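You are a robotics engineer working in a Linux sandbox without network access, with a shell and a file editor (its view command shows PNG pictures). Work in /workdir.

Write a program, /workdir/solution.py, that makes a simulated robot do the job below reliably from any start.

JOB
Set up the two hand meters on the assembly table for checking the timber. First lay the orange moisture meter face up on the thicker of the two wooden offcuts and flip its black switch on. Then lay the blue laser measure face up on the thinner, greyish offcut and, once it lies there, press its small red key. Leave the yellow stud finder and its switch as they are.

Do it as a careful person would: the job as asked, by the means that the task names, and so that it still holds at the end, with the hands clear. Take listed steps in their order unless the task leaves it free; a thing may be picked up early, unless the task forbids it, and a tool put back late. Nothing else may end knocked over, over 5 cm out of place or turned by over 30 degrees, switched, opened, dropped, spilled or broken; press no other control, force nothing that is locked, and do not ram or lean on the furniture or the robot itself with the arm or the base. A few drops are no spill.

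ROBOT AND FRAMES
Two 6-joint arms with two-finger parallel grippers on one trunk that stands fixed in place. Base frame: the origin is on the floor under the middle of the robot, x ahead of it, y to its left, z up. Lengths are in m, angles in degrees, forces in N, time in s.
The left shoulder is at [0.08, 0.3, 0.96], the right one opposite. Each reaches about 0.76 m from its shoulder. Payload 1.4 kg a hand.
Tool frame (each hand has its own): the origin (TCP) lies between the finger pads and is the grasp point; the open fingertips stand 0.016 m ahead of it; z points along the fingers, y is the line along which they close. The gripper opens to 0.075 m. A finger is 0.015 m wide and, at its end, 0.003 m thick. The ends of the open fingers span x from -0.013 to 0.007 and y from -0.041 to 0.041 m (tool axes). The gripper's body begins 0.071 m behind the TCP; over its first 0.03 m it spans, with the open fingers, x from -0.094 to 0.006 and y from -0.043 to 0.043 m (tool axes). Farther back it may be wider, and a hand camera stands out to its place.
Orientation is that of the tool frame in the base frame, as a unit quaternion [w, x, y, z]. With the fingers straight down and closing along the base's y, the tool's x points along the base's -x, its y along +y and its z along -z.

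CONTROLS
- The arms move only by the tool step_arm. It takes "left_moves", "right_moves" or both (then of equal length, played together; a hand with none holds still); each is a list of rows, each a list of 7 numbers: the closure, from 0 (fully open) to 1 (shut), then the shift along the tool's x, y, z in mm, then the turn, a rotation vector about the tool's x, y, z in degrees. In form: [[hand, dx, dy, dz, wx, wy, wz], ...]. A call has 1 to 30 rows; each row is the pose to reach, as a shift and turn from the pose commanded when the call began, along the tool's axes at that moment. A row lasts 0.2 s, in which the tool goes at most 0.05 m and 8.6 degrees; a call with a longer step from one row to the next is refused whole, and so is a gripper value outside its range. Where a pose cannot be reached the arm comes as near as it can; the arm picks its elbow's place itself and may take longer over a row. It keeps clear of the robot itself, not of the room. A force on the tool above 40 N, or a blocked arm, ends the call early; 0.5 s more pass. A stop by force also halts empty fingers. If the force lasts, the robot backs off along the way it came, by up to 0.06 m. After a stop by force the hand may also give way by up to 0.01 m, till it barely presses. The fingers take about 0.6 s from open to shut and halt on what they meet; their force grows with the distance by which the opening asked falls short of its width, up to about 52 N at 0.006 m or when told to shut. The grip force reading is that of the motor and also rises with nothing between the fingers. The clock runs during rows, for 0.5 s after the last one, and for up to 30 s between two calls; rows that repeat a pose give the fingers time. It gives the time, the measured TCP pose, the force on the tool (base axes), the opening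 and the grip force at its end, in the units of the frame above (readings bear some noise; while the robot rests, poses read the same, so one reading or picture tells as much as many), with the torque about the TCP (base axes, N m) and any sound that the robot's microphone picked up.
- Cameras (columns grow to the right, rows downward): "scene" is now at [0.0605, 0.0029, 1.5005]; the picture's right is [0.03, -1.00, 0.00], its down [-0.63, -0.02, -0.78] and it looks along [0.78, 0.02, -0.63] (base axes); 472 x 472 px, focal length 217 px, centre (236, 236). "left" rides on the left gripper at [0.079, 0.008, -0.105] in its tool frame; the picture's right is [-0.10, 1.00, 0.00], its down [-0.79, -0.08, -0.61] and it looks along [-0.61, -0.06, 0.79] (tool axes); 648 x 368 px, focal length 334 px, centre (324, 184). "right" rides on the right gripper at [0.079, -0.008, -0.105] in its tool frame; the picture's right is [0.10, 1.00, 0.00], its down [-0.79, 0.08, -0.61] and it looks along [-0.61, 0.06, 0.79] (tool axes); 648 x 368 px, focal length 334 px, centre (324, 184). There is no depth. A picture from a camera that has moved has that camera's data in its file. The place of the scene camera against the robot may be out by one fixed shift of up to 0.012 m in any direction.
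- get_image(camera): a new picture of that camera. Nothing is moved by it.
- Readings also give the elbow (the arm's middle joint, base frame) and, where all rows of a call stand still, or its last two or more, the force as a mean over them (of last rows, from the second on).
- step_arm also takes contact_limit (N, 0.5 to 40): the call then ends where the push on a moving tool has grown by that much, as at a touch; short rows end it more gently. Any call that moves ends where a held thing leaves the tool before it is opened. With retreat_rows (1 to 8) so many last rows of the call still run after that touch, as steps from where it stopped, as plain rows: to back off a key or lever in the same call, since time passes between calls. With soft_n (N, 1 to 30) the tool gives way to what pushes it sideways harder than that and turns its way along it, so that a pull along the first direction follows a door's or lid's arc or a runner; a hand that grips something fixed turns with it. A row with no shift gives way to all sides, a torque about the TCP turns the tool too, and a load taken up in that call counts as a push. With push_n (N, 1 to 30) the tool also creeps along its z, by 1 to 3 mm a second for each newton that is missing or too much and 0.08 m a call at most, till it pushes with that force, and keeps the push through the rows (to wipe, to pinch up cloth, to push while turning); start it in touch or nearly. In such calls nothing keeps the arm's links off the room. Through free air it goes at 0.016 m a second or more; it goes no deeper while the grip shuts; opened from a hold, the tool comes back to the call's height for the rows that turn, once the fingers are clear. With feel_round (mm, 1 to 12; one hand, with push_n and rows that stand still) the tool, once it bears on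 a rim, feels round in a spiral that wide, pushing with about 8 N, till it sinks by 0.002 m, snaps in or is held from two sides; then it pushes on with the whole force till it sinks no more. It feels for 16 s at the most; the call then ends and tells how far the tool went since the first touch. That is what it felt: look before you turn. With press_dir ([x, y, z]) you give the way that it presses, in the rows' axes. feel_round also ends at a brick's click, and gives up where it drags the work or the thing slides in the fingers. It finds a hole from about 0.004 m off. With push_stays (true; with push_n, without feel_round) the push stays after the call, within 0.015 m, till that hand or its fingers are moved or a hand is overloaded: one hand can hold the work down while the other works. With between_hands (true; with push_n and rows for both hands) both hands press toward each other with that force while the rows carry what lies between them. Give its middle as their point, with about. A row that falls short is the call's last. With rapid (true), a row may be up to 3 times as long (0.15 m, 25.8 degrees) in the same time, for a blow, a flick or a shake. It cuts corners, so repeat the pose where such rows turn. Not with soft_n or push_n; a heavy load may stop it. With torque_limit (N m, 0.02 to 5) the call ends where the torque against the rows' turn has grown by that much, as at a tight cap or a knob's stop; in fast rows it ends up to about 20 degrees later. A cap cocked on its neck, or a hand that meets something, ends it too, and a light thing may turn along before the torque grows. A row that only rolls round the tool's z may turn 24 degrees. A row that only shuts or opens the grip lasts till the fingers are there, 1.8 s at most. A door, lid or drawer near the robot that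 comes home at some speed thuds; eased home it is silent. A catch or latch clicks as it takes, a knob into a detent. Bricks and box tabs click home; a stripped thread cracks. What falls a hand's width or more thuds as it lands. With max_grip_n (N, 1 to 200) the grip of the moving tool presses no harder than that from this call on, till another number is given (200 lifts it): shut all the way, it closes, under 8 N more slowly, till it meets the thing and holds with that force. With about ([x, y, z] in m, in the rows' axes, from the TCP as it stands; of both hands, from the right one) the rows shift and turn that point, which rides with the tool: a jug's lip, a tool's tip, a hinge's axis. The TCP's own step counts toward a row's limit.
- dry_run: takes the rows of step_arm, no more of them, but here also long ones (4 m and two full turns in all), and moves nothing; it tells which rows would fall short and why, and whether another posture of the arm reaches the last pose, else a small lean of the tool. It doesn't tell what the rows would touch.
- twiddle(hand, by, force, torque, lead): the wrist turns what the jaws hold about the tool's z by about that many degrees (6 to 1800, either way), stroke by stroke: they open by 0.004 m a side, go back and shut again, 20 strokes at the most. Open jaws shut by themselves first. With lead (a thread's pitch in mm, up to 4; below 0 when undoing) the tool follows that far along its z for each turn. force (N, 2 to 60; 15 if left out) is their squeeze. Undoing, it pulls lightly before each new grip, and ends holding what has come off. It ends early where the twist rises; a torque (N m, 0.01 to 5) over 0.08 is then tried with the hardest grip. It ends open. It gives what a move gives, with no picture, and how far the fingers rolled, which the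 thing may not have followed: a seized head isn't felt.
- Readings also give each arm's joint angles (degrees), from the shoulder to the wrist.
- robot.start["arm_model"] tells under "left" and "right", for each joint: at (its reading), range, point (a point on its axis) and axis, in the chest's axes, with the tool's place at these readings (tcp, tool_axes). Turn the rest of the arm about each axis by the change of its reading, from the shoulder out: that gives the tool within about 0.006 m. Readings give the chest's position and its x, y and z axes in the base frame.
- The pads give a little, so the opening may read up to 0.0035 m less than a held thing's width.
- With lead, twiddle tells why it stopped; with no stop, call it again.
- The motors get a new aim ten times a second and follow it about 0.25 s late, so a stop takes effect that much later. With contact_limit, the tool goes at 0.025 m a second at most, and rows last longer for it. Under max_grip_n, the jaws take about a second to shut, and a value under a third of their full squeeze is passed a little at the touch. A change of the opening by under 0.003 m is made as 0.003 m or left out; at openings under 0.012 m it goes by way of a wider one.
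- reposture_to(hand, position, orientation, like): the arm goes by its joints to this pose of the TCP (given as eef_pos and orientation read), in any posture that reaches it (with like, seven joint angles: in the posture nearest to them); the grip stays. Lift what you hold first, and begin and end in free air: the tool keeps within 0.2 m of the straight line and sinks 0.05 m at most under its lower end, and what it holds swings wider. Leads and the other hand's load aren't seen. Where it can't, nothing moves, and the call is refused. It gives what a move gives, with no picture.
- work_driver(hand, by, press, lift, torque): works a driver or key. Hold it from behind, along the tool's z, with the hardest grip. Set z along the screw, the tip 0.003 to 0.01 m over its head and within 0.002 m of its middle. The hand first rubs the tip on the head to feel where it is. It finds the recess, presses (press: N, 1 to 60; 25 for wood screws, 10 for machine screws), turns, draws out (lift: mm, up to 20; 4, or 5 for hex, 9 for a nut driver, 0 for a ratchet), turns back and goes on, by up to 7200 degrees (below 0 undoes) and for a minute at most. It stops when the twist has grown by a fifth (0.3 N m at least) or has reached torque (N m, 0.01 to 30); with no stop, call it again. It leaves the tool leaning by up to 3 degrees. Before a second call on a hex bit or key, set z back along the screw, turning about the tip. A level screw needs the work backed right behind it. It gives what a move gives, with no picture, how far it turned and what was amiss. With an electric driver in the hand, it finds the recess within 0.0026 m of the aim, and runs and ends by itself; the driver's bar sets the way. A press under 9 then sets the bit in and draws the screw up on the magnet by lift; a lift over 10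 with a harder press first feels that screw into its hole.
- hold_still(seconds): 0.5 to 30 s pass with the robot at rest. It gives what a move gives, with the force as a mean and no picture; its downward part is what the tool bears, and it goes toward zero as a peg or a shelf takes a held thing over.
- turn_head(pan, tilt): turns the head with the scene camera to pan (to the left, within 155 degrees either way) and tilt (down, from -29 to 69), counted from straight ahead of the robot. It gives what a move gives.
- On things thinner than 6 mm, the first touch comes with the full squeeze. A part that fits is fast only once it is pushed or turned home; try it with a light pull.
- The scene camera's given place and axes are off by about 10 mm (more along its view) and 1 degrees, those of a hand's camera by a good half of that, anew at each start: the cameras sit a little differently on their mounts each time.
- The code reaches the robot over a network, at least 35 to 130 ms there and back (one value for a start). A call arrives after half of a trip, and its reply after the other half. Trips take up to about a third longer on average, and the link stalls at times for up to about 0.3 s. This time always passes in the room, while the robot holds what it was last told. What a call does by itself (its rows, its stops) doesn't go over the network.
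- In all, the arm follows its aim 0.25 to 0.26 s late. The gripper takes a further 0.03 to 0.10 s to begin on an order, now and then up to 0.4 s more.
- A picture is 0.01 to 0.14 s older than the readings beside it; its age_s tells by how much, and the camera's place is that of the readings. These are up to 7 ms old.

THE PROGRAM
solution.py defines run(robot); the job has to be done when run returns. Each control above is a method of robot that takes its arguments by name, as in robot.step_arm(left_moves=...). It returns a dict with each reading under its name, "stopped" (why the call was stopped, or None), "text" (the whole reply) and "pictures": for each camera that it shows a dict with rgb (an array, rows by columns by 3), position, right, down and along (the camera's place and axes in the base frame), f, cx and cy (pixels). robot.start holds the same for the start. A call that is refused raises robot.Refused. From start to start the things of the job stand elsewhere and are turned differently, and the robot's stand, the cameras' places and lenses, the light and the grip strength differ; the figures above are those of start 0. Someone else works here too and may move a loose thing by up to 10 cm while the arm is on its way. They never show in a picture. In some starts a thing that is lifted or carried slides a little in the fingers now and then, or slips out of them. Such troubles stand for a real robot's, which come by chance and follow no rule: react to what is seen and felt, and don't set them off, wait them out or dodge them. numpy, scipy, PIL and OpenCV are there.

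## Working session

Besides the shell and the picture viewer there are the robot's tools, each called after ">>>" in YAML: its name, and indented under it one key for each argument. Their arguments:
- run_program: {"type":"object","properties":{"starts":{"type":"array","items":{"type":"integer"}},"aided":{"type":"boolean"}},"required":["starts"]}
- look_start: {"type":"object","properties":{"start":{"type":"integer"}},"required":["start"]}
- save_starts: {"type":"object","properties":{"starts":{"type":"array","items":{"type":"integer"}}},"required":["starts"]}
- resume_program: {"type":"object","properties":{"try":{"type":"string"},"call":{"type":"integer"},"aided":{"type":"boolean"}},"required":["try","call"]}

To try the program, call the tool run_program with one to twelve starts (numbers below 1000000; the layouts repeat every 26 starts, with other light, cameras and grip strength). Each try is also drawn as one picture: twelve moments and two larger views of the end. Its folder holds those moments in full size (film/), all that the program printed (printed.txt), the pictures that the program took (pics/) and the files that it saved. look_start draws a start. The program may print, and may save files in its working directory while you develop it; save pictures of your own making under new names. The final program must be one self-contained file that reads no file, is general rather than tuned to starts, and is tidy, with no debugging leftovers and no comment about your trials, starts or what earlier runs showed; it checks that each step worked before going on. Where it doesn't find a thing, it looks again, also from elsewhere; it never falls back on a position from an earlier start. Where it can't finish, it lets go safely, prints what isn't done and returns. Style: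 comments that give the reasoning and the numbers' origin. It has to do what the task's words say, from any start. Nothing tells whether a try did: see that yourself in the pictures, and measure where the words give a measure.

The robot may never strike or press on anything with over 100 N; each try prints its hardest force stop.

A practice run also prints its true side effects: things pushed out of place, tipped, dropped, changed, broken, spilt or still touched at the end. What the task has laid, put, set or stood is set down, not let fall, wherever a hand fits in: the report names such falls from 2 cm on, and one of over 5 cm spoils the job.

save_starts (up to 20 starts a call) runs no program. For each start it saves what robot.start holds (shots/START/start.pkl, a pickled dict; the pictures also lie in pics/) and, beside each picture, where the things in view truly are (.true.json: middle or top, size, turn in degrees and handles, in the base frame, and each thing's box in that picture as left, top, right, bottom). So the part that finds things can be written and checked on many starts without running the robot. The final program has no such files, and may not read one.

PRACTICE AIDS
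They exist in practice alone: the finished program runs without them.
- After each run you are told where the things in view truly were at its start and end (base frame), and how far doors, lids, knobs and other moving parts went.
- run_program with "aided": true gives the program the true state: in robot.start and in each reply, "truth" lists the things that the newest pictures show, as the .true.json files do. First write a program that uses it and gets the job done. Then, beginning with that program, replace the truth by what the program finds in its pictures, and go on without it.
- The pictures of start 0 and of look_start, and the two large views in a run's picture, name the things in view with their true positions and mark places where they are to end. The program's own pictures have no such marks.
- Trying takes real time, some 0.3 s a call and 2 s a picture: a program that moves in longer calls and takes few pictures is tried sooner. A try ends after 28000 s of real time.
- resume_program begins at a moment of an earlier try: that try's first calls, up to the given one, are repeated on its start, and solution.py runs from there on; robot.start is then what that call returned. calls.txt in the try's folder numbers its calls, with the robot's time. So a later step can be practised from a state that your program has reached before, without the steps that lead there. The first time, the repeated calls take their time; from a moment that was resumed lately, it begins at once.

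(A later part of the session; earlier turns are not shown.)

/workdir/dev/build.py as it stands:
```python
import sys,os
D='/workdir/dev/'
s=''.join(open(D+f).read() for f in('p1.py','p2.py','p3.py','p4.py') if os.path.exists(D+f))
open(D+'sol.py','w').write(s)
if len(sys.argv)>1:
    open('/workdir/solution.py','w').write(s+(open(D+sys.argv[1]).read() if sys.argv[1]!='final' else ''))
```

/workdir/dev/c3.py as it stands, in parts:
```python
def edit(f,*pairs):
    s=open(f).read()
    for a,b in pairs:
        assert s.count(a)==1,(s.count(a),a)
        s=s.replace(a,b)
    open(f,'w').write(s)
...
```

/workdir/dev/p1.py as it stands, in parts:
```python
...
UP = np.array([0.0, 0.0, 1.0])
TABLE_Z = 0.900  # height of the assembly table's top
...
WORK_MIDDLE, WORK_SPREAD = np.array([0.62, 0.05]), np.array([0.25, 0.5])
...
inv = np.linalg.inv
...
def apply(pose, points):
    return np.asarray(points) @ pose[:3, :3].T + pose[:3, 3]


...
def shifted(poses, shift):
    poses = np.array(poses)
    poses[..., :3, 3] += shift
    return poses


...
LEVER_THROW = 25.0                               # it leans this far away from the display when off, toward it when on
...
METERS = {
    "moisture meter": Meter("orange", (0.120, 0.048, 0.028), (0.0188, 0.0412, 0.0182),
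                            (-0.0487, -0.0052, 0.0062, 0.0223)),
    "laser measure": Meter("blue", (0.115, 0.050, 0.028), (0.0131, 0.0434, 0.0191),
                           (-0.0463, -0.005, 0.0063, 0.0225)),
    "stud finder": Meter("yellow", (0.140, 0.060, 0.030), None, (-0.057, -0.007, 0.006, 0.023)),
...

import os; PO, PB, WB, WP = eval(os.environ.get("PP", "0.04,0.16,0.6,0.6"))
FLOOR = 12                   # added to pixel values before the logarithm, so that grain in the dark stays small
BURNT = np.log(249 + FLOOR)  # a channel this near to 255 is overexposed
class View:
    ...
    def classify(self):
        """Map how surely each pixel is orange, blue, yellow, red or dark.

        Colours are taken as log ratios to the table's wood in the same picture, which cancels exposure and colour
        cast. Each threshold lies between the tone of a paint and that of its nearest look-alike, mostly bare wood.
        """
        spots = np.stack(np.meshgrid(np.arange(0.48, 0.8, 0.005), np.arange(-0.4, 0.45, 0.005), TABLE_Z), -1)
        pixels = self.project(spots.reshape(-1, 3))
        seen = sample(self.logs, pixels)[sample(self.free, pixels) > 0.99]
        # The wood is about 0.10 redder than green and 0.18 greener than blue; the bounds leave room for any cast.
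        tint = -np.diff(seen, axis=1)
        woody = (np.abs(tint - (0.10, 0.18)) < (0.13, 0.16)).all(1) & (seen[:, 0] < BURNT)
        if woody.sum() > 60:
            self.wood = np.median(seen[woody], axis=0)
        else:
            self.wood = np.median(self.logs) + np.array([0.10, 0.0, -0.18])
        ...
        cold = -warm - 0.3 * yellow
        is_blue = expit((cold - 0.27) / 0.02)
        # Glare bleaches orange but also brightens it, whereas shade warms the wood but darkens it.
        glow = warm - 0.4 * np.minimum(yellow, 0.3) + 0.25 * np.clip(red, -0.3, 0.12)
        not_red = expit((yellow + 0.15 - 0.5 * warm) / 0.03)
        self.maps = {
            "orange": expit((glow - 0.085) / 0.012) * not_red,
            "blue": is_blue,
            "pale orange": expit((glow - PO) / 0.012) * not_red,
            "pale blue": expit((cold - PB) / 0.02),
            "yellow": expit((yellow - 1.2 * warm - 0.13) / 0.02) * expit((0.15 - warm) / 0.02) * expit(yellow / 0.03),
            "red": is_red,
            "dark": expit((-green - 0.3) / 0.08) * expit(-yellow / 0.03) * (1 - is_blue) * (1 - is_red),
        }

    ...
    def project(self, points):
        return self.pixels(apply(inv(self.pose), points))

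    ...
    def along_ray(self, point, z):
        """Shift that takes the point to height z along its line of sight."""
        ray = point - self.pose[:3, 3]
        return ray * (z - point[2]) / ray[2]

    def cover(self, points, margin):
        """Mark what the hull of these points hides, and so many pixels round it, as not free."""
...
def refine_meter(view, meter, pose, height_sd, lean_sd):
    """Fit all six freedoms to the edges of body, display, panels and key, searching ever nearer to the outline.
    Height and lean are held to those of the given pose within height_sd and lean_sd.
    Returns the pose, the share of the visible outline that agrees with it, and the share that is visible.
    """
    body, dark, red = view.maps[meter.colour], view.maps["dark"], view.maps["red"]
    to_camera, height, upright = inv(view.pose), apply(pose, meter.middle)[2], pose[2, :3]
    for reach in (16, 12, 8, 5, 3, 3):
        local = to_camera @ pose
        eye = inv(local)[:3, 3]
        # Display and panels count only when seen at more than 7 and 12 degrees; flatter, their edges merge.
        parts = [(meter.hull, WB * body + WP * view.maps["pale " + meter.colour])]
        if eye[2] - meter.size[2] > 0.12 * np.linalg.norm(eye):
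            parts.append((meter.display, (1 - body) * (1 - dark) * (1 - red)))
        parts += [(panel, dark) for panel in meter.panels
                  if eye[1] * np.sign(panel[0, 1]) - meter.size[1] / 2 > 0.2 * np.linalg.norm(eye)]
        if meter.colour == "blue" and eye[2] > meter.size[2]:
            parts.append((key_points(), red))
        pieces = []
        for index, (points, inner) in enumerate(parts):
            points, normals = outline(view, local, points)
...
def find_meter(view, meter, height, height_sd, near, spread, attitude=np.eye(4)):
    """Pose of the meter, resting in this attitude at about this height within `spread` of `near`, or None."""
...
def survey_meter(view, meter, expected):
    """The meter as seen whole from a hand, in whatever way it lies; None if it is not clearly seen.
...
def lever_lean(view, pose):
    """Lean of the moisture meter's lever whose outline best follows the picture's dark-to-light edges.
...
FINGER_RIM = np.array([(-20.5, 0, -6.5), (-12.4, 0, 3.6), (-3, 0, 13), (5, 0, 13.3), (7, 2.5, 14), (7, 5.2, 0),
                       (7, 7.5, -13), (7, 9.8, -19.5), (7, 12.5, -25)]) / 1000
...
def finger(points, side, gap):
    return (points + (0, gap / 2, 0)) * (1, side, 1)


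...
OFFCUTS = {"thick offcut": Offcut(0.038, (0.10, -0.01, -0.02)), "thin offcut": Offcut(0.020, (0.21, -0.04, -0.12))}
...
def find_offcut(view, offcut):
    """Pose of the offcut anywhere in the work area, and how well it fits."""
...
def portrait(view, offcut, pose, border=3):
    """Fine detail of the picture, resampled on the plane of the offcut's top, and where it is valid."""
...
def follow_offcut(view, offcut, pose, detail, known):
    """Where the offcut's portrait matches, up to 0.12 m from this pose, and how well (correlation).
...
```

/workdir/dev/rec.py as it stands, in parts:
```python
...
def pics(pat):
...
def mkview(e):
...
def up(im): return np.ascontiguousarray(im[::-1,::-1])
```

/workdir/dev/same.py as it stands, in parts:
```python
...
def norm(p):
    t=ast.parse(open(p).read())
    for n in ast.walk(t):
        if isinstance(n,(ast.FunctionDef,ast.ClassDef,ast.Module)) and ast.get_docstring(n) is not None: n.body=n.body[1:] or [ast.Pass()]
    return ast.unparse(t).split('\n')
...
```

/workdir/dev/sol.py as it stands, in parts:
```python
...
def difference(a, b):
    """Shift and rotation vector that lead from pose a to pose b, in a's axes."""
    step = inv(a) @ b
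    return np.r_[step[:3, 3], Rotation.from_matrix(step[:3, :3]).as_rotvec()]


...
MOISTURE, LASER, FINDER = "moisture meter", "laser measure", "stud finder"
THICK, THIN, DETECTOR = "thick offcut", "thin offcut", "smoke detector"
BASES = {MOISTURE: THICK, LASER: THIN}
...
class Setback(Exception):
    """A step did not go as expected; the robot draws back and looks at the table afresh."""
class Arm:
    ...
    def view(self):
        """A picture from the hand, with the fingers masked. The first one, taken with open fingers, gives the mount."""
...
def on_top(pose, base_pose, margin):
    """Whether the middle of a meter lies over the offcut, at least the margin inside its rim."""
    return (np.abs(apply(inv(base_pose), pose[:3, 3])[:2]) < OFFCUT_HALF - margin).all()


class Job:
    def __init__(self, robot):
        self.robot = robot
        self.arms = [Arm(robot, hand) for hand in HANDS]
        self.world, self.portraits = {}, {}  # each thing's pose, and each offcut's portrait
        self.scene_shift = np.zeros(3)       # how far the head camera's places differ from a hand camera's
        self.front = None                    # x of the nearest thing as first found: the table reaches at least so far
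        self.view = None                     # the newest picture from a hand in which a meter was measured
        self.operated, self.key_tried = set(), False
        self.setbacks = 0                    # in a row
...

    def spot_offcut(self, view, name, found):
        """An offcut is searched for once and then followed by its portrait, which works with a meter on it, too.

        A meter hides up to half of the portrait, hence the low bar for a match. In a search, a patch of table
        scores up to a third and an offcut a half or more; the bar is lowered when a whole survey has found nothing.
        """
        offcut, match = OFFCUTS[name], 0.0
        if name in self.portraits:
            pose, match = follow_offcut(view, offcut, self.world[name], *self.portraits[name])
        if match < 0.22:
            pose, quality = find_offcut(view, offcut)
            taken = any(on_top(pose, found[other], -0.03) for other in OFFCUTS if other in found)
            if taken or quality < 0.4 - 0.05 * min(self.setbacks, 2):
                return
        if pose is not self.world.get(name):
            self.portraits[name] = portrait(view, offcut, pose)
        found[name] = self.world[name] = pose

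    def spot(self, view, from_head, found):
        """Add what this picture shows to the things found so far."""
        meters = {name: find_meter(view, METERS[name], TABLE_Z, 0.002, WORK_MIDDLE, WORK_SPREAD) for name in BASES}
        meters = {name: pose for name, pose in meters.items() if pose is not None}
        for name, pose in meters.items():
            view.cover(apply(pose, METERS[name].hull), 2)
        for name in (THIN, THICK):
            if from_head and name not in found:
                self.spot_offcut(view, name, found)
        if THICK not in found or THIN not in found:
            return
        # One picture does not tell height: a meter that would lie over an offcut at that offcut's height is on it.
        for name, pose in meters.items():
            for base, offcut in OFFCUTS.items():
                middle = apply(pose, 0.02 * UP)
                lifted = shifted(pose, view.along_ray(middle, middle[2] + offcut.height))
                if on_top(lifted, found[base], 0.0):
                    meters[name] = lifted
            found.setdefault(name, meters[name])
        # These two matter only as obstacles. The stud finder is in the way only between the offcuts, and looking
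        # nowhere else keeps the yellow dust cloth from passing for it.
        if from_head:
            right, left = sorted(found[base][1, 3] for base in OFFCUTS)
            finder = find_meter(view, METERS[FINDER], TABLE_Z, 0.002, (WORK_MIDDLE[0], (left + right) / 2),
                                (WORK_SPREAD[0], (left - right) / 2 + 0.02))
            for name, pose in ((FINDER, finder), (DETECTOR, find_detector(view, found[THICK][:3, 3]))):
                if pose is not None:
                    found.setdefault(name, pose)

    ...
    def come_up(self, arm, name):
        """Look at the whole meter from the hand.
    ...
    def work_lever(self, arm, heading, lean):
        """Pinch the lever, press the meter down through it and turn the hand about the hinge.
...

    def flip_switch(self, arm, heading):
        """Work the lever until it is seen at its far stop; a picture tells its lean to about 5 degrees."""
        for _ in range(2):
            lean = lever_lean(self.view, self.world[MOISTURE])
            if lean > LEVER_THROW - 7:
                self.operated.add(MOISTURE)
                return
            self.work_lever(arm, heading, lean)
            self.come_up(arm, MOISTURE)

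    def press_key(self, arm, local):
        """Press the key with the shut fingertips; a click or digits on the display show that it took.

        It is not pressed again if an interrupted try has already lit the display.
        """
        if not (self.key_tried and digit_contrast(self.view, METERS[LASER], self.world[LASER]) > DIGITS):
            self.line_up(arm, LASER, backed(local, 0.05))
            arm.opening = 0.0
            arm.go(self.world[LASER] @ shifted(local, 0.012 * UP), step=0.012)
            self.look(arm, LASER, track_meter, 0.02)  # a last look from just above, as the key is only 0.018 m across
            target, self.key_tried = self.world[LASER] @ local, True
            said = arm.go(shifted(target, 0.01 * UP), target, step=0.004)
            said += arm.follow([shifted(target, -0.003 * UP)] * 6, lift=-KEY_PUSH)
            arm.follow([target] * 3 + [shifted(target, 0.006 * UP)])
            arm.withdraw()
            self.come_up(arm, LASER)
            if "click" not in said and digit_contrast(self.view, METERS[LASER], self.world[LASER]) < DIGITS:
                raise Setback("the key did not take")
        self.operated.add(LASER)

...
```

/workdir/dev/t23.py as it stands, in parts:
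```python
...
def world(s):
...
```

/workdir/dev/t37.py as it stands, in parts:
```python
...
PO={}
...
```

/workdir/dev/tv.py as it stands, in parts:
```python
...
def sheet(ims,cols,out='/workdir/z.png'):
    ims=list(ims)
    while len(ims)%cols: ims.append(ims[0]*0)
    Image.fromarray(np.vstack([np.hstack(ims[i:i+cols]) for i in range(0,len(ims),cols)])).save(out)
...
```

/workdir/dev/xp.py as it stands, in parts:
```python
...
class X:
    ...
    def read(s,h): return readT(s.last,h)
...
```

View /workdir/z.png

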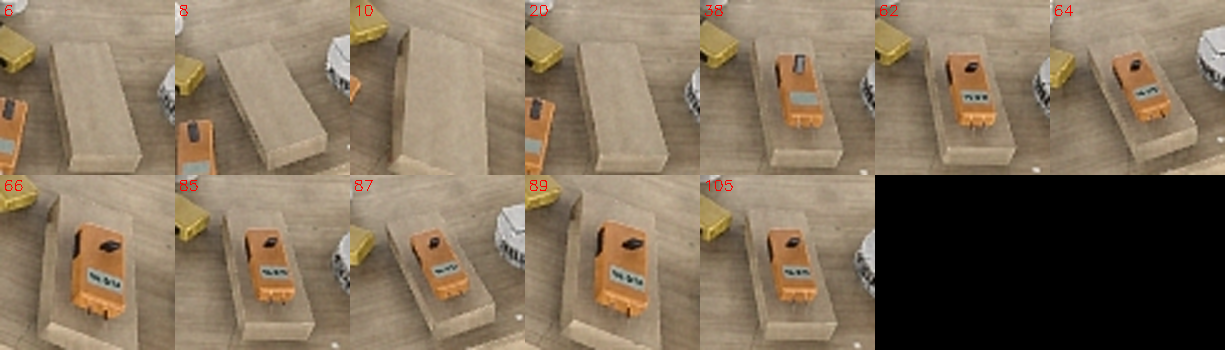

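```bash
cd /workdir/dev && python3 - <<'E'
from c3 import edit
edit('p1.py',
('''import os; PO, PB, WB, WP = eval(os.environ.get("PP", "0.04,0.16,0.6,0.6"))
''',''),
('''            "pale orange": expit((glow - PO) / 0.012) * not_red,
            "pale blue": expit((cold - PB) / 0.02),
''','''            "pale orange": expit((glow - 0.035) / 0.012) * not_red,
            "pale blue": expit((cold - 0.145) / 0.02),
'''),
('''        cast. Each threshold lies between the tone of a paint and that of its nearest look-alike, mostly bare wood.
''','''        cast. Each threshold lies between the tone of a paint and that of its nearest look-alike, mostly bare wood.
        The pale maps, with thresholds half as high, take in paint that glare has bleached; they are too loose to
        find a meter by, but they put its outline at the rim and not where the glare begins.
'''),
('''        parts = [(meter.hull, WB * body + WP * view.maps["pale " + meter.colour])]
''','''        parts = [(meter.hull, 0.6 * (body + view.maps["pale " + meter.colour]))]
'''),
('''        # Display and panels count only when seen at more than 7 and 12 degrees; flatter, their edges merge.
        parts = [(meter.hull, 0.6 * (body + view.maps["pale " + meter.colour]))]
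''','''        parts = [(meter.hull, 0.6 * (body + view.maps["pale " + meter.colour]))]  # either map alone makes a clear edge
        # Display and panels count only when seen at more than 7 and 12 degrees; flatter, their edges merge.
'''))
s=open('p4.py').read()
a=s.index('    def spot_offcut');b=s.index('        # These two matter only')
s=s[:a]+'''    def spot_offcut(self, view, name, meters, found):
        """An offcut is searched for once and then followed by its portrait, which works with a meter on it, too.

        Bare, it matches its portrait by 0.6 or more; a meter hides and shades so much that a third of that may be
        left. In a search a patch of table scores up to about 0.3, and the bar is lowered if nothing else is found.
        """
        offcut, lost = OFFCUTS[name], True
        if name in self.portraits:
            pose, match = follow_offcut(view, offcut, self.world[name], *self.portraits[name])
            loaded = any(on_top(lifted(view, meter, offcut), pose, 0.0) for meter in meters)
            lost = match < (0.1 if loaded else 0.25)
        if lost:
            pose, quality = find_offcut(view, offcut)
            taken = any(on_top(pose, found[other], -0.03) for other in OFFCUTS if other in found)
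            if taken or quality < 0.34 - 0.04 * min(self.setbacks, 2):
                return
        if pose is not self.world.get(name):
            self.portraits[name] = portrait(view, offcut, pose)
        found[name] = self.world[name] = pose

    def spot(self, view, from_head, found):
        """Add what this picture shows to the things found so far."""
        meters = {name: find_meter(view, METERS[name], TABLE_Z, 0.002, WORK_MIDDLE, WORK_SPREAD) for name in BASES}
        meters = {name: pose for name, pose in meters.items() if pose is not None}
        for name, pose in meters.items():
            view.cover(apply(pose, METERS[name].hull), 2)
        for name in (THIN, THICK):
            if from_head and name not in found:
                self.spot_offcut(view, name, meters.values(), found)
        if THICK not in found or THIN not in found:
            return
        # One picture does not tell height: a meter that would lie over an offcut at that offcut's height is on it.
        for name, pose in meters.items():
            for base, offcut in OFFCUTS.items():
                if on_top(lifted(view, pose, offcut), found[base], 0.0):
                    meters[name] = lifted(view, pose, offcut)
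            found.setdefault(name, meters[name])
'''+s[b:]
s=s.replace('''class Job:
''','''def lifted(view, pose, offcut):
    """Where a meter that seems to lie on the table is, if in truth it lies as high as the offcut's top."""
    middle = apply(pose, 0.02 * UP)  # of what shows of it, which is mostly its face
    return shifted(pose, view.along_ray(middle, middle[2] + offcut.height))


class Job:
''')
a=s.index('    def flip_switch');b=s.index('    def press_key')
s=s[:a]+'''    def flip_switch(self, arm, heading):
        """Work the lever until it is seen at its far stop.

        A picture tells its lean to about 2 degrees. Short strokes lose a little each, so a second pass may be needed.
        If it seems slightly short even after a third, the picture is at fault and not the lever.
        """
        lean = lever_lean(self.view, self.world[MOISTURE])
        for _ in range(3):
            if lean < LEVER_THROW - 2:
                self.work_lever(arm, heading, lean)
                self.come_up(arm, MOISTURE)
                lean = lever_lean(self.view, self.world[MOISTURE])
        if lean < LEVER_THROW - 7:
            raise Setback("the switch did not go over")
        self.operated.add(MOISTURE)

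'''+s[b:]
open('p4.py','w').write(s)
E
python3 build.py; python3 cl.py; cat > t55.py <<'E'
from rec import *
import sol,importlib.util
sp=importlib.util.spec_from_file_location('old','old/v8/sol.py');old=importlib.util.module_from_spec(sp);sp.loader.exec_module(old)
def one(e):
    a=e['arm'];n=min(BASES,key=lambda n:np.linalg.norm(apply(e['world'][n],METERS[n].middle)-apply(a['pose'],(-.03,0,.15))))
    v=mkview(e);X=e['world'][n];A=old.survey_meter(v,METERS[n],X);B=sol.survey_meter(v,METERS[n],X)
    if A is None or B is None: return e['run'][-3:],e['n'],n[0],A is None,B is None
    d=difference(A,B);return e['run'][-3:],e['n'],n[0],round(np.linalg.norm(d[:3])*1000,1),round(np.degrees(np.linalg.norm(d[3:])),1),round(old.refine_meter(v,METERS[n],A,.012,3)[1],2),round(sol.refine_meter(v,METERS[n],B,.012,3)[1],2)
if __name__=='__main__':
    from multiprocessing import Pool
    R=Pool(2).map(one,[e for e in pics('02[3689]_*') if e['cam']!='scene' and 'come_up' in e['who'][-4:]])
    G=np.array([r[3:] for r in R if len(r)==7]);print(len(R),np.percentile(G,[5,50,95],axis=0))
    print(*[r for r in R if len(r)==5 or r[3]>3 or r[4]>2.5],sep='\n')
E
python3 t55.py | sed 's/np.float64//g'
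```

```text
moist pick 79 q [0.43 0.63 0.76] depth [-5.3 -1.9  0.2  2.2 10.5] lat [ 3.2  7.3 10.2] yaw 13.2
moist lever 35 q [0.61 0.92 0.94] depth [-3.2 -1.2  0.3  1.4  2.6] lat [3.1 6.  8.7] yaw 0.8
laser pick 69 q [0.54 0.67 0.79] depth [-7.5 -2.   0.1  2.1  4.8] lat [3.  5.7 7.1] yaw 1.5
laser key 63 q [0.54 0.72 0.86] depth [-4.5 -2.4 -0.6  1.5  6.9] lat [ 3.   5.7 13. ] yaw 1.1
bad: 221.10mp:8(q0.02) 230.100lp:-7(q0.66) 234.10mp:11(q0.45) 242.71lk:7(q0.38)
164 [[0.    0.    0.702 0.78 ]
 [0.2   0.1   0.82  0.85 ]
 [0.6   0.7   0.88  0.908]]
```

```bash
cd /workdir/dev && python3 build.py dbg.py && python3 -c "import sol" && mkdir -p old/v9 && cp p?.py old/v9/
```

```text
(no output)
```

>>> run_program:
  starts: [243,244,245,246,247,248,249,250]

```text
start 243: the program ran to its end; ended at 163 s after 87 calls; force stops 0; side effects: none; picture: runs/030_start243/film.png
truly, at the start (base frame, m): moisture meter middle [0.578, -0.063, 0.914], turned -81.0 degrees; stud offcut middle [0.639, -0.192, 0.919], turned -3.0 degrees; laser measure middle [0.594, 0.036, 0.914], turned 90.0 degrees; floor plank offcut middle [0.687, 0.179, 0.91], turned 155.0 degrees; stud finder middle [0.763, -0.049, 0.915], turned -14.0 degrees; smoke detector middle [0.66, -0.357, 0.918], turned -90.0 degrees; dust cloth middle [0.674, 0.399, 0.902], its own corners [[0.544, 0.516, 0.901], [0.555, 0.277, 0.902], [0.797, 0.287, 0.901], [0.785, 0.522, 0.901]], 100% lying open; smoke detector battery cover middle [0.684, -0.357, 0.939], turned to -0.0 degrees (shut 0.0, open 110.0); dry cell middle [0.639, -0.172, 0.681], turned -90.0 degrees; batteries drawer middle [0.704, -0.35, 0.7], slid to 0.0 (shut 0.0, open 0.34); magnetic catch middle [0.622, 0.544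, 0.68], turned -96.0 degrees; magnetic catch middle [0.659, 0.545, 0.68], turned -90.0 degrees; wood dowel middle [0.63, 0.616, 0.68], turned -92.0 degrees
truly, at the end (base frame, m): moisture meter middle [0.645, -0.199, 0.952], turned -90.0 degrees; stud offcut middle [0.639, -0.192, 0.919], turned -3.0 degrees; laser measure middle [0.67, 0.189, 0.934], turned 67.0 degrees; floor plank offcut middle [0.687, 0.179, 0.91], turned 155.0 degrees; laser measure m button middle [0.681, 0.184, 0.952], slid to -0.0 (shut 0.0, open 0.004); stud finder middle [0.763, -0.049, 0.915], turned -14.0 degrees; nine volt battery middle [0.621, -0.631, 0.908], turned -70.0 degrees; smoke detector middle [0.66, -0.357, 0.918], turned -90.0 degrees
truly, parts that move: smoke detector battery cover turns from 0 (shut) to 110 (open) degrees: -0 at the start, -0 to -0 on the way, -0 at the end; batteries drawer slides from 0 (shut) to 340 (open) mm: 0 at the start, 0 to 0 on the way, 0 at the end; moisture meter switch turns from 0 (shut) to 50 (open) degrees: -0 at the start, -0 to 50 on the way, 49.9 at the end; laser measure m button slides from 0 (shut) to 4 (open) mm: -0 at the start, -0 to 4 on the way, -0 at the end; stud finder switch turns from 0 (shut) to 50 (open) degrees: -0 at the start, -0 to -0 on the way, -0 at the end; bulb test board switch turns from 0 (shut) to 50 (open) degrees: -0 at the start, -0 to -0 on the way, -0 at the end; smoke detector test button slides from 0 (shut) to 4 (open) mm: -0 at the start, -0 to -0 on the way, -0 at the end; tag printer print button slides from 0 (shut) to 4 (open) mm: -0 at the start, -0 to -0 on the way, -0 at the end

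start 244: the program ran to its end; ended at 326 s after 202 calls; force stops 0; side effects: none; picture: runs/030_start244/film.png
truly, at the start (base frame, m): moisture meter middle [0.617, 0.05, 0.914], turned -90.0 degrees; stud offcut middle [0.617, -0.05, 0.919], turned -177.0 degrees; laser measure middle [0.614, 0.147, 0.914], turned -120.0 degrees; floor plank offcut middle [0.654, 0.31, 0.91], turned -4.0 degrees; stud finder middle [0.757, 0.129, 0.915], turned -21.0 degrees; smoke detector middle [0.66, -0.23, 0.918], turned -90.0 degrees; smoke detector battery cover middle [0.684, -0.23, 0.939], turned to -0.0 degrees (shut 0.0, open 110.0); batteries drawer middle [0.704, -0.15, 0.7], slid to 0.0 (shut 0.0, open 0.34); dust cloth middle [0.674, 0.599, 0.902], its own corners [[0.544, 0.716, 0.901], [0.555, 0.477, 0.902], [0.797, 0.487, 0.901], [0.785, 0.722, 0.901]], 100% lying open; dry cell middle [0.639, 0.028, 0.681], turned -90.0 degrees; work gloves middle [0.773, -0.551, 0.913], turned -2.0 degrees
truly, at the end (base frame, m): moisture meter middle [0.605, -0.058, 0.952], turned -100.0 degrees; stud offcut middle [0.617, -0.05, 0.919], turned -177.0 degrees; moisture meter switch middle [0.583, -0.054, 0.977], turned to 49.9 degrees (shut 0.0, open 50.0); laser measure middle [0.633, 0.306, 0.934], turned -94.0 degrees; floor plank offcut middle [0.654, 0.31, 0.91], turned -4.0 degrees; laser measure m button middle [0.621, 0.307, 0.952], slid to -0.0 (shut 0.0, open 0.004); stud finder middle [0.757, 0.129, 0.915], turned -21.0 degrees; nine volt battery middle [0.621, -0.431, 0.908], turned -70.0 degrees
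truly, parts that move: smoke detector battery cover turns from 0 (shut) to 110 (open) degrees: -0 at the start, -0 to -0 on the way, -0 at the end; batteries drawer slides from 0 (shut) to 340 (open) mm: 0 at the start, 0 to 0 on the way, 0 at the end; moisture meter switch turns from 0 (shut) to 50 (open) degrees: -0 at the start, -0 to 50 on the way, 49.9 at the end; laser measure m button slides from 0 (shut) to 4 (open) mm: -0 at the start, -0 to 0.1 on the way, -0 at the end; stud finder switch turns from 0 (shut) to 50 (open) degrees: -0 at the start, -0 to -0 on the way, -0 at the end; smoke detector test button slides from 0 (shut) to 4 (open) mm: -0 at the start, -0 to -0 on the way, -0 at the end; bulb test board switch turns from 0 (shut) to 50 (open) degrees: -0 at the start, -0 to -0 on the way, -0 at the end; tag printer print button slides from 0 (shut) to 4 (open) mm: -0 at the start, -0 to -0 on the way, -0 at the end
Setback: the key did not take.
Setback: the key did not take.
Setback: the key did not take.
Setback: the key did not take.
Setback: the key did not take.
Setback: the key did not take.
Not done: the laser measure is not set up on the thin offcut.

start 245: the program ran to its end; ended at 176 s after 97 calls; force stops 0; side effects: none; picture: runs/030_start245/film.png
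truly, at the start (base frame, m): moisture meter middle [0.541, 0.025, 0.914], turned -102.0 degrees; stud offcut middle [0.567, -0.117, 0.919], turned -170.0 degrees; laser measure middle [0.563, 0.159, 0.914], turned 80.0 degrees; floor plank offcut middle [0.642, 0.325, 0.91], turned 179.0 degrees; stud finder middle [0.699, 0.116, 0.915], turned -151.0 degrees; smoke detector test button middle [0.578, -0.288, 0.94], slid to -0.0 (shut 0.0, open 0.004); smoke detector middle [0.61, -0.288, 0.918], turned -90.0 degrees; smoke detector battery cover middle [0.634, -0.288, 0.939], turned to -0.0 degrees (shut 0.0, open 110.0); nine volt battery middle [0.571, -0.481, 0.908], turned -70.0 degrees; dry cell middle [0.557, -0.166, 0.681], turned -89.0 degrees; batteries drawer middle [0.654, -0.2, 0.7], slid to 0.0 (shut 0.0, open 0.34); dry cell middle [0.558, -0.093, 0.681], turned -87.0 degrees; dust cloth middle [0.624, 0.549, 0.902], its own corners [[0.494, 0.666, 0.901], [0.505, 0.427, 0.902], [0.747, 0.437, 0.901], [0.735, 0.672, 0.901]], 100% lying open; dry cell middle [0.558, -0.023, 0.681], turned -86.0 degrees; work gloves middle [0.723, -0.601, 0.913], turned -2.0 degrees
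truly, at the end (base frame, m): moisture meter middle [0.581, -0.11, 0.952], turned -79.0 degrees; stud offcut middle [0.567, -0.117, 0.919], turned -170.0 degrees; laser measure middle [0.62, 0.325, 0.934], turned 93.0 degrees; floor plank offcut middle [0.642, 0.325, 0.91], turned 179.0 degrees; laser measure m button middle [0.632, 0.325, 0.952], slid to -0.0 (shut 0.0, open 0.004); stud finder middle [0.699, 0.116, 0.915], turned -151.0 degrees; nine volt battery middle [0.571, -0.481, 0.908], turned -70.0 degrees; dust cloth middle [0.624, 0.549, 0.902], its own corners [[0.494, 0.666, 0.901], [0.505, 0.427, 0.902], [0.747, 0.437, 0.901], [0.735, 0.672, 0.901]], 100% lying open; smoke detector middle [0.61, -0.288, 0.918], turned -90.0 degrees; smoke detector battery cover middle [0.634, -0.288, 0.939], turned to -0.0 degrees (shut 0.0, open 110.0)
truly, parts that move: smoke detector test button slides from 0 (shut) to 4 (open) mm: -0 at the start, -0 to -0 on the way, -0 at the end; smoke detector battery cover turns from 0 (shut) to 110 (open) degrees: -0 at the start, -0 to -0 on the way, -0 at the end; batteries drawer slides from 0 (shut) to 340 (open) mm: 0 at the start, 0 to 0 on the way, 0 at the end; moisture meter switch turns from 0 (shut) to 50 (open) degrees: -0 at the start, -0 to 50 on the way, 49.7 at the end; laser measure m button slides from 0 (shut) to 4 (open) mm: -0 at the start, -0 to 4 on the way, -0 at the end; stud finder switch turns from 0 (shut) to 50 (open) degrees: -0 at the start, -0 to -0 on the way, -0 at the end; bulb test board switch turns from 0 (shut) to 50 (open) degrees: -0 at the start, -0 to -0 on the way, -0 at the end; tag printer cover turns from 0 (shut) to 90 (open) degrees: -0 at the start, -0 to -0 on the way,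 -0 at the end

start 246: the program ran to its end; ended at 218 s after 117 calls; force stops 0; side effects: none; picture: runs/030_start246/film.png
truly, at the start (base frame, m): moisture meter middle [0.559, -0.115, 0.914], turned 87.0 degrees; stud offcut middle [0.65, -0.246, 0.919], turned 3.0 degrees; laser measure middle [0.627, -0.005, 0.914], turned 128.0 degrees; floor plank offcut middle [0.601, 0.184, 0.91], turned -33.0 degrees; stud finder middle [0.771, -0.067, 0.915], turned 90.0 degrees; smoke detector middle [0.66, -0.398, 0.918], turned -90.0 degrees; dust cloth middle [0.674, 0.499, 0.902], its own corners [[0.544, 0.616, 0.901], [0.555, 0.377, 0.902], [0.797, 0.387, 0.901], [0.785, 0.622, 0.901]], 100% lying open; batteries drawer middle [0.704, -0.25, 0.7], slid to 0.0 (shut 0.0, open 0.34)
truly, at the end (base frame, m): moisture meter middle [0.626, -0.245, 0.952], turned 93.0 degrees; stud offcut middle [0.65, -0.246, 0.919], turned 3.0 degrees; laser measure middle [0.599, 0.186, 0.934], turned 59.0 degrees; floor plank offcut middle [0.601, 0.184, 0.91], turned -33.0 degrees; laser measure m button middle [0.609, 0.18, 0.952], slid to -0.0 (shut 0.0, open 0.004); stud finder middle [0.771, -0.067, 0.915], turned 90.0 degrees; nine volt battery middle [0.621, -0.531, 0.908], turned -70.0 degrees; smoke detector test button middle [0.628, -0.398, 0.94], slid to -0.0 (shut 0.0, open 0.004); smoke detector middle [0.66, -0.398, 0.918], turned -90.0 degrees; dust cloth middle [0.674, 0.499, 0.902], its own corners [[0.544, 0.616, 0.901], [0.555, 0.377, 0.902], [0.797, 0.387, 0.901], [0.785, 0.622, 0.901]], 100% lying open; smoke detector battery cover middle [0.684, -0.398, 0.939], turned to -0.0 degrees (shut 0.0, open 110.0)
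truly, parts that move: batteries drawer slides from 0 (shut) to 340 (open) mm: 0 at the start, 0 to 0 on the way, 0 at the end; smoke detector battery cover turns from 0 (shut) to 110 (open) degrees: -0 at the start, -0 to -0 on the way, -0 at the end; moisture meter switch turns from 0 (shut) to 50 (open) degrees: -0 at the start, -0 to 50 on the way, 50 at the end; laser measure m button slides from 0 (shut) to 4 (open) mm: -0 at the start, -0 to 4 on the way, -0 at the end; stud finder switch turns from 0 (shut) to 50 (open) degrees: -0 at the start, -0 to -0 on the way, -0 at the end; bulb test board switch turns from 0 (shut) to 50 (open) degrees: -0 at the start, -0 to -0 on the way, -0 at the end; smoke detector test button slides from 0 (shut) to 4 (open) mm: -0 at the start, -0 to -0 on the way, -0 at the end; tag printer print button slides from 0 (shut) to 4 (open) mm: -0 at the start, -0 to -0 on the way, -0 at the end
Setback: the moisture meter has been moved.

start 247: the program ran to its end; ended at 162 s after 83 calls; force stops 0; side effects: none; picture: runs/030_start247/film.png
truly, at the start (base frame, m): moisture meter middle [0.51, 0.096, 0.914], turned 53.0 degrees; stud offcut middle [0.551, -0.06, 0.919], turned -173.0 degrees; moisture meter switch middle [0.536, 0.077, 0.939], turned to -0.0 degrees (shut 0.0, open 50.0); laser measure middle [0.469, 0.245, 0.914], turned 178.0 degrees; floor plank offcut middle [0.658, 0.354, 0.91], turned -175.0 degrees; stud finder middle [0.704, 0.139, 0.915], turned -168.0 degrees; smoke detector test button middle [0.578, -0.218, 0.94], slid to -0.0 (shut 0.0, open 0.004); smoke detector middle [0.61, -0.218, 0.918], turned -90.0 degrees; nine volt battery middle [0.571, -0.481,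 0.908], turned -70.0 degrees; smoke detector battery cover middle [0.634, -0.218, 0.939], turned to -0.0 degrees (shut 0.0, open 110.0); dry cell middle [0.557, -0.166, 0.681], turned -89.0 degrees; dry cell middle [0.558, -0.093, 0.681], turned -87.0 degrees; batteries drawer middle [0.654, -0.2, 0.7], slid to 0.0 (shut 0.0, open 0.34); dry cell middle [0.558, -0.023, 0.681], turned -86.0 degrees; dust cloth middle [0.624, 0.549, 0.902], its own corners [[0.494, 0.666, 0.901], [0.505, 0.427, 0.902], [0.747, 0.437, 0.901], [0.735, 0.672, 0.901]], 100% lying open; work gloves middle [0.723, -0.601, 0.913], turned -2.0 degrees
truly, at the end (base frame, m): moisture meter middle [0.53, -0.058, 0.952], turned 83.0 degrees; stud offcut middle [0.551, -0.06, 0.919], turned -174.0 degrees; laser measure middle [0.629, 0.359, 0.934], turned -92.0 degrees; floor plank offcut middle [0.658, 0.354, 0.91], turned -175.0 degrees; laser measure m button middle [0.617, 0.36, 0.952], slid to -0.0 (shut 0.0, open 0.004); stud finder middle [0.704, 0.139, 0.915], turned -168.0 degrees; nine volt battery middle [0.571, -0.481, 0.908], turned -70.0 degrees; dust cloth middle [0.624, 0.549, 0.902], its own corners [[0.494, 0.666, 0.901], [0.505, 0.427, 0.902], [0.747, 0.437, 0.901], [0.735, 0.672, 0.901]], 100% lying open; smoke detector test button middle [0.578, -0.218, 0.94], slid to -0.0 (shut 0.0, open 0.004); smoke detector middle [0.61, -0.218, 0.918], turned -90.0 degrees
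truly, parts that move: moisture meter switch turns from 0 (shut) to 50 (open) degrees: -0 at the start, -0 to 50 on the way, 50 at the end; smoke detector test button slides from 0 (shut) to 4 (open) mm: -0 at the start, -0 to -0 on the way, -0 at the end; smoke detector battery cover turns from 0 (shut) to 110 (open) degrees: -0 at the start, -0 to -0 on the way, -0 at the end; batteries drawer slides from 0 (shut) to 340 (open) mm: 0 at the start, 0 to 0 on the way, 0 at the end; stud finder switch turns from 0 (shut) to 50 (open) degrees: -0 at the start, -0 to -0 on the way, -0 at the end; bulb test board switch turns from 0 (shut) to 50 (open) degrees: -0 at the start, -0 to -0 on the way, -0 at the end; laser measure m button slides from 0 (shut) to 4 (open) mm: -0 at the start, -0 to 4 on the way, -0 at the end; tag printer cover turns from 0 (shut) to 90 (open) degrees: -0 at the start, -0 to -0 on the way, -0 at the end

start 248: the program ran to its end; ended at 194 s after 109 calls; force stops 0; side effects: none; picture: runs/030_start248/film.png
truly, at the start (base frame, m): moisture meter middle [0.617, 0.046, 0.914], turned -90.0 degrees; stud offcut middle [0.676, -0.068, 0.919], turned 0.0 degrees; laser measure middle [0.559, 0.139, 0.914], turned 130.0 degrees; floor plank offcut middle [0.65, 0.328, 0.91], turned -159.0 degrees; stud finder middle [0.733, 0.19, 0.915], turned -82.0 degrees; smoke detector test button middle [0.628, -0.234, 0.94], slid to -0.0 (shut 0.0, open 0.004); smoke detector middle [0.66, -0.234, 0.918], turned -90.0 degrees; smoke detector battery cover middle [0.684, -0.234, 0.939], turned to -0.0 degrees (shut 0.0, open 110.0); batteries drawer middle [0.704, -0.2, 0.7], slid to 0.0 (shut 0.0, open 0.34); dust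 cloth middle [0.674, 0.549, 0.902], its own corners [[0.544, 0.666, 0.901], [0.555, 0.427, 0.902], [0.797, 0.437, 0.901], [0.785, 0.672, 0.901]], 100% lying open; dry cell middle [0.639, -0.022, 0.681], turned -90.0 degrees
truly, at the end (base frame, m): moisture meter middle [0.663, -0.053, 0.952], turned -81.0 degrees; stud offcut middle [0.676, -0.068, 0.919], turned 0.0 degrees; laser measure middle [0.636, 0.323, 0.934], turned 113.0 degrees; floor plank offcut middle [0.65, 0.328, 0.91], turned -159.0 degrees; laser measure m button middle [0.647, 0.328, 0.952], slid to -0.0 (shut 0.0, open 0.004); stud finder middle [0.733, 0.19, 0.915], turned -82.0 degrees; nine volt battery middle [0.621, -0.481, 0.908], turned -70.0 degrees; dust cloth middle [0.674, 0.549, 0.902], its own corners [[0.544, 0.666, 0.901], [0.555, 0.427, 0.902], [0.797, 0.437, 0.901], [0.785, 0.672, 0.901]], 100% lying open
truly, parts that move: smoke detector test button slides from 0 (shut) to 4 (open) mm: -0 at the start, -0 to -0 on the way, -0 at the end; smoke detector battery cover turns from 0 (shut) to 110 (open) degrees: -0 at the start, -0 to -0 on the way, -0 at the end; batteries drawer slides from 0 (shut) to 340 (open) mm: 0 at the start, 0 to 0 on the way, 0 at the end; moisture meter switch turns from 0 (shut) to 50 (open) degrees: -0 at the start, -0 to 48.5 on the way, 47 at the end; laser measure m button slides from 0 (shut) to 4 (open) mm: -0 at the start, -0 to 4 on the way, -0 at the end; stud finder switch turns from 0 (shut) to 50 (open) degrees: -0 at the start, -0 to -0 on the way, -0 at the end; bulb test board switch turns from 0 (shut) to 50 (open) degrees: -0 at the start, -0 to -0 on the way, -0 at the end; tag printer cover turns from 0 (shut) to 90 (open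) degrees: -0 at the start, -0 to -0 on the way, -0 at the end

start 249: the program ran to its end; ended at 201 s after 108 calls; force stops 0; side effects: none; picture: runs/030_start249/film.png
truly, at the start (base frame, m): moisture meter middle [0.639, 0.038, 0.914], turned 108.0 degrees; stud offcut middle [0.63, -0.075, 0.919], turned 0.0 degrees; laser measure middle [0.57, 0.217, 0.914], turned 92.0 degrees; floor plank offcut middle [0.683, 0.356, 0.91], turned 174.0 degrees; stud finder middle [0.748, 0.181, 0.915], turned -157.0 degrees; smoke detector test button middle [0.628, -0.225, 0.94], slid to -0.0 (shut 0.0, open 0.004); smoke detector middle [0.66, -0.225, 0.918], turned -90.0 degrees; smoke detector battery cover middle [0.684, -0.225, 0.939], turned to -0.0 degrees (shut 0.0, open 110.0); batteries drawer middle [0.704, -0.2, 0.7], slid to 0.0 (shut 0.0, open 0.34); dust cloth middle [0.674, 0.549, 0.902], its own corners [[0.544, 0.666, 0.901], [0.555, 0.427, 0.902], [0.797, 0.437, 0.901], [0.785, 0.672, 0.901]], 100% lying open; dry cell middle [0.639, -0.022, 0.681], turned -90.0 degrees
truly, at the end (base frame, m): moisture meter middle [0.599, -0.071, 0.952], turned 101.0 degrees; stud offcut middle [0.63, -0.075, 0.919], turned 0.0 degrees; laser measure middle [0.668, 0.357, 0.934], turned 86.0 degrees; floor plank offcut middle [0.683, 0.356, 0.91], turned 174.0 degrees; laser measure m button middle [0.68, 0.356, 0.952], slid to -0.0 (shut 0.0, open 0.004); stud finder middle [0.748, 0.181, 0.915], turned -157.0 degrees; nine volt battery middle [0.621, -0.481, 0.908], turned -70.0 degrees
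truly, parts that move: smoke detector test button slides from 0 (shut) to 4 (open) mm: -0 at the start, -0 to -0 on the way, -0 at the end; smoke detector battery cover turns from 0 (shut) to 110 (open) degrees: -0 at the start, -0 to -0 on the way, -0 at the end; batteries drawer slides from 0 (shut) to 340 (open) mm: 0 at the start, 0 to 0 on the way, 0 at the end; moisture meter switch turns from 0 (shut) to 50 (open) degrees: -0 at the start, -0 to 50 on the way, 50 at the end; laser measure m button slides from 0 (shut) to 4 (open) mm: -0 at the start, -0 to 4 on the way, -0 at the end; bulb test board switch turns from 0 (shut) to 50 (open) degrees: -0 at the start, -0 to -0 on the way, -0 at the end; stud finder switch turns from 0 (shut) to 50 (open) degrees: -0 at the start, -0 to -0 on the way, -0 at the end; tag printer print button slides from 0 (shut) to 4 (open) mm: -0 at the start, -0 to -0 on the way, -0 at the end

start 250: the program ran to its end; ended at 206 s after 110 calls; force stops 0; side effects: none; picture: runs/030_start250/film.png
truly, at the start (base frame, m): moisture meter middle [0.567, 0.073, 0.914], turned -90.0 degrees; stud offcut middle [0.663, -0.033, 0.919], turned 177.0 degrees; laser measure middle [0.559, 0.152, 0.914], turned -75.0 degrees; floor plank offcut middle [0.577, 0.29, 0.91], turned -169.0 degrees; stud finder middle [0.69, 0.136, 0.915], turned 174.0 degrees; smoke detector test button middle [0.578, -0.207, 0.94], slid to -0.0 (shut 0.0, open 0.004); smoke detector middle [0.61, -0.207, 0.918], turned -90.0 degrees; nine volt battery middle [0.571, -0.481, 0.908], turned -70.0 degrees; smoke detector battery cover middle [0.634, -0.207, 0.939], turned to -0.0 degrees (shut 0.0, open 110.0); dry cell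 middle [0.557, -0.166, 0.681], turned -89.0 degrees; batteries drawer middle [0.654, -0.2, 0.7], slid to 0.0 (shut 0.0, open 0.34); dry cell middle [0.558, -0.093, 0.681], turned -87.0 degrees; dust cloth middle [0.624, 0.549, 0.902], its own corners [[0.494, 0.666, 0.901], [0.505, 0.427, 0.902], [0.747, 0.437, 0.901], [0.735, 0.672, 0.901]], 100% lying open; dry cell middle [0.558, -0.023, 0.681], turned -86.0 degrees; work gloves middle [0.723, -0.601, 0.913], turned -2.0 degrees
truly, at the end (base frame, m): moisture meter middle [0.633, -0.028, 0.952], turned -83.0 degrees; stud offcut middle [0.663, -0.033, 0.919], turned 177.0 degrees; moisture meter switch middle [0.611, -0.031, 0.977], turned to 49.3 degrees (shut 0.0, open 50.0); laser measure middle [0.572, 0.288, 0.934], turned -81.0 degrees; floor plank offcut middle [0.577, 0.29, 0.91], turned -169.0 degrees; laser measure m button middle [0.561, 0.286, 0.952], slid to -0.0 (shut 0.0, open 0.004); stud finder middle [0.69, 0.136, 0.915], turned 174.0 degrees; nine volt battery middle [0.571, -0.481, 0.908], turned -70.0 degrees; dust cloth middle [0.624, 0.549, 0.902], its own corners [[0.494, 0.666, 0.901], [0.505, 0.427, 0.902], [0.747, 0.437, 0.901], [0.735, 0.672, 0.901]], 100% lying open; smoke detector test button middle [0.578, -0.207, 0.94], slid to -0.0 (shut 0.0, open 0.004)
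truly, parts that move: smoke detector test button slides from 0 (shut) to 4 (open) mm: -0 at the start, -0 to -0 on the way, -0 at the end; smoke detector battery cover turns from 0 (shut) to 110 (open) degrees: -0 at the start, -0 to -0 on the way, -0 at the end; batteries drawer slides from 0 (shut) to 340 (open) mm: 0 at the start, 0 to 0 on the way, 0 at the end; moisture meter switch turns from 0 (shut) to 50 (open) degrees: -0 at the start, -0 to 50 on the way, 49.3 at the end; laser measure m button slides from 0 (shut) to 4 (open) mm: -0 at the start, -0 to 4 on the way, -0 at the end; stud finder switch turns from 0 (shut) to 50 (open) degrees: -0 at the start, -0 to -0 on the way, -0 at the end; bulb test board switch turns from 0 (shut) to 50 (open) degrees: -0 at the start, -0 to -0 on the way, -0 at the end; tag printer print button slides from 0 (shut) to 4 (open) mm: -0 at the start, -0 to -0 on the way, -0 at the end
Setback: the moisture meter has been moved.
```

```bash
cd /workdir && awk '/>> press_key/{c++} c==1||c==2' runs/030_start244/log.txt | grep -vE "^   [a-z]{4}|follow q|park" | sed 's/  */ /g' | cut -c1-110 | head -30; grep -B4 -m1 ">> press_key" runs/030_start244/log.txt | cut -c1-120; cd dev; python3 - <<'E'
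from rec import *
L=[e for e in pics('030_start244') if 'press_key' in e['who']]
print([e['n'] for e in L][:8]); print(L[0]['arm']['mount'].round(4))
for r in ('030_start243','030_start245','030_start247','029_start236'):
    print([e for e in pics(r) if 'press_key' in e['who']][0]['arm']['mount'][:3,3].round(4))
E
```

```text
 >> press_key
 #93 l travel<line_up n5 lift 0.0 miss [ 0.6 -0.4 1.4] D 0.490 gap 74.6
 fit #94 q 0.97 seen 0.77 (0.664 0.304 0.925 y-4 up 2)
 look (0.663 0.302 0.920 y-4 up 0) E [ 0. 0. -9.5] [1.7 4.1 0. ]
 #95 l go<press_key n4 lift 0.0 miss [-0.5 0.2 0.2] D 0.500 gap 0.0
 fit #96 q 0.80 seen 0.65 (0.664 0.300 0.920 y-4 up 1)
 look (0.664 0.299 0.920 y-4 up 0) E [ 0. 0. -9.9] [ 1. 4.3 -0. ]
 #97 l go<press_key n5 lift 0.0 miss [ 0.4 1.4 -0.6] D 0.495 gap 0.0
 #98 l press_key<f n6 lift -7.0 miss [-0.7 1.7 -2. ] D 0.494 gap 0.0
 #99 l press_key<f n4 lift 0.0 miss [-1.4 1. -4. ] D 0.497 gap 0.0
 #100 l go<withdraw n4 lift 0.0 miss [-1.9 0.6 -4.3] D 0.488 gap 0.0
 #101 l travel<come_up n5 lift 0.0 miss [-3.4 0.7 -5.5] D 0.484 gap 74.9
 fit #102 q 0.85 seen 1.00 (0.658 0.296 0.914 y-4 up 3)
 fit #102 q 0.85 seen 1.00 (0.658 0.296 0.914 y-4 up 3)
 look (0.658 0.302 0.920 y-4 up 0) E [ 0. 0. -6.5] [ 1.9 4.3 -0. ]
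 DIGITS 0.01
SETBACK #102 the key did not take 
SURVEY #106 shift [ 10.4 -16.3 0. ] 
 #107 l travel<come_up n16 lift 0.0 miss [ 0.6 0.4 -0.7] D 0.488 gap 74.9
 fit #108 q 0.81 seen 1.00 (0.659 0.301 0.919 y-4 up 0)
 fit #108 q 0.81 seen 1.00 (0.659 0.301 0.919 y-4 up 0)
 look (0.658 0.302 0.920 y-4 up 0) E [ 0. -0. -5.1] [ 2. 4.4 -0. ]
 >> press_key
 DIGITS 0.01
 #109 l travel<line_up n5 lift 0.0 miss [-1. 1.4 -1.9] D 0.484 gap 74.9
 fit #110 q 0.96 seen 0.79 (0.659 0.305 0.925 y-4 up 2)
 look (0.657 0.302 0.920 y-4 up 0) E [ 0. 0. -9.4] [ 1.9 4.2 -0. ]
 #111 l go<line_up n1 lift 0.0 miss [-1.1 2.6 -6.3] D 0.482 gap 74.9
 fit #112 q 0.86 seen 0.81 (0.657 0.300 0.921 y-4 up 1)
 look (0.657 0.299 0.920 y-4 up 0) E [ 0. 0. -10.6] [1.2 4.5 0. ]
      #91 l travel<come_up n17 lift 0.0 miss [ 2.9 -0.2  1.3] D 0.484 gap 74.6
    fit #92 q 0.86 seen 1.00 (0.664 0.293 0.912 y-3 up 4)
    fit #92 q 0.86 seen 1.00 (0.664 0.293 0.912 y-3 up 4)
    look (0.663 0.302 0.920 y-4 up 0)  E [ 0.   0.  -4.7] [1.7 4.5 0. ]
  >> press_key
[94, 96, 102, 110, 112, 114, 116, 122]
[[-0.095 -0.787 -0.609  0.074]
 [ 0.996 -0.072 -0.061  0.006]
 [ 0.004 -0.612  0.791 -0.101]
 [ 0.     0.     0.     1.   ]]
[ 0.086  0.007 -0.105]
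[ 0.087  0.009 -0.106]
[ 0.076  0.002 -0.107]
[ 0.079  0.006 -0.108]
```

```bash
cd /workdir/dev && cat > t56.py <<'E'
from rec import *
ims=[]
for key in sys.argv[1:]:
    r,n=key.split('.');e=[e for e in pics('0*_start'+r) if e['n']==int(n)][-1];a=e['arm']
    v=mkview(e);im=e['pic']['rgb'].copy();M=inv(a['pose'])@v.pose
    im=cv2.resize(im,None,fx=2,fy=2,interpolation=cv2.INTER_CUBIC)
    for s in(-1,1):
        p=(v.project(apply(a['pose'],finger(FINGER_RIM,s,a['gap'])))*2+.5).astype(np.int32);cv2.polylines(im,[p],False,(0,255,0),1)
    ims.append(up(im[80:560,280:920]))
sheet(ims,2)
E
python3 t56.py 244.94 244.96; ls /workdir/runs/030_start244/film | head -14
```

```text
00_0s.png
01_30s.png
02_54s.png
03_67s.png
04_91s.png
05_117s.png
06_139s.png
07_172s.png
08_211s.png
09_240s.png
10_282s.png
11_326s.png
```

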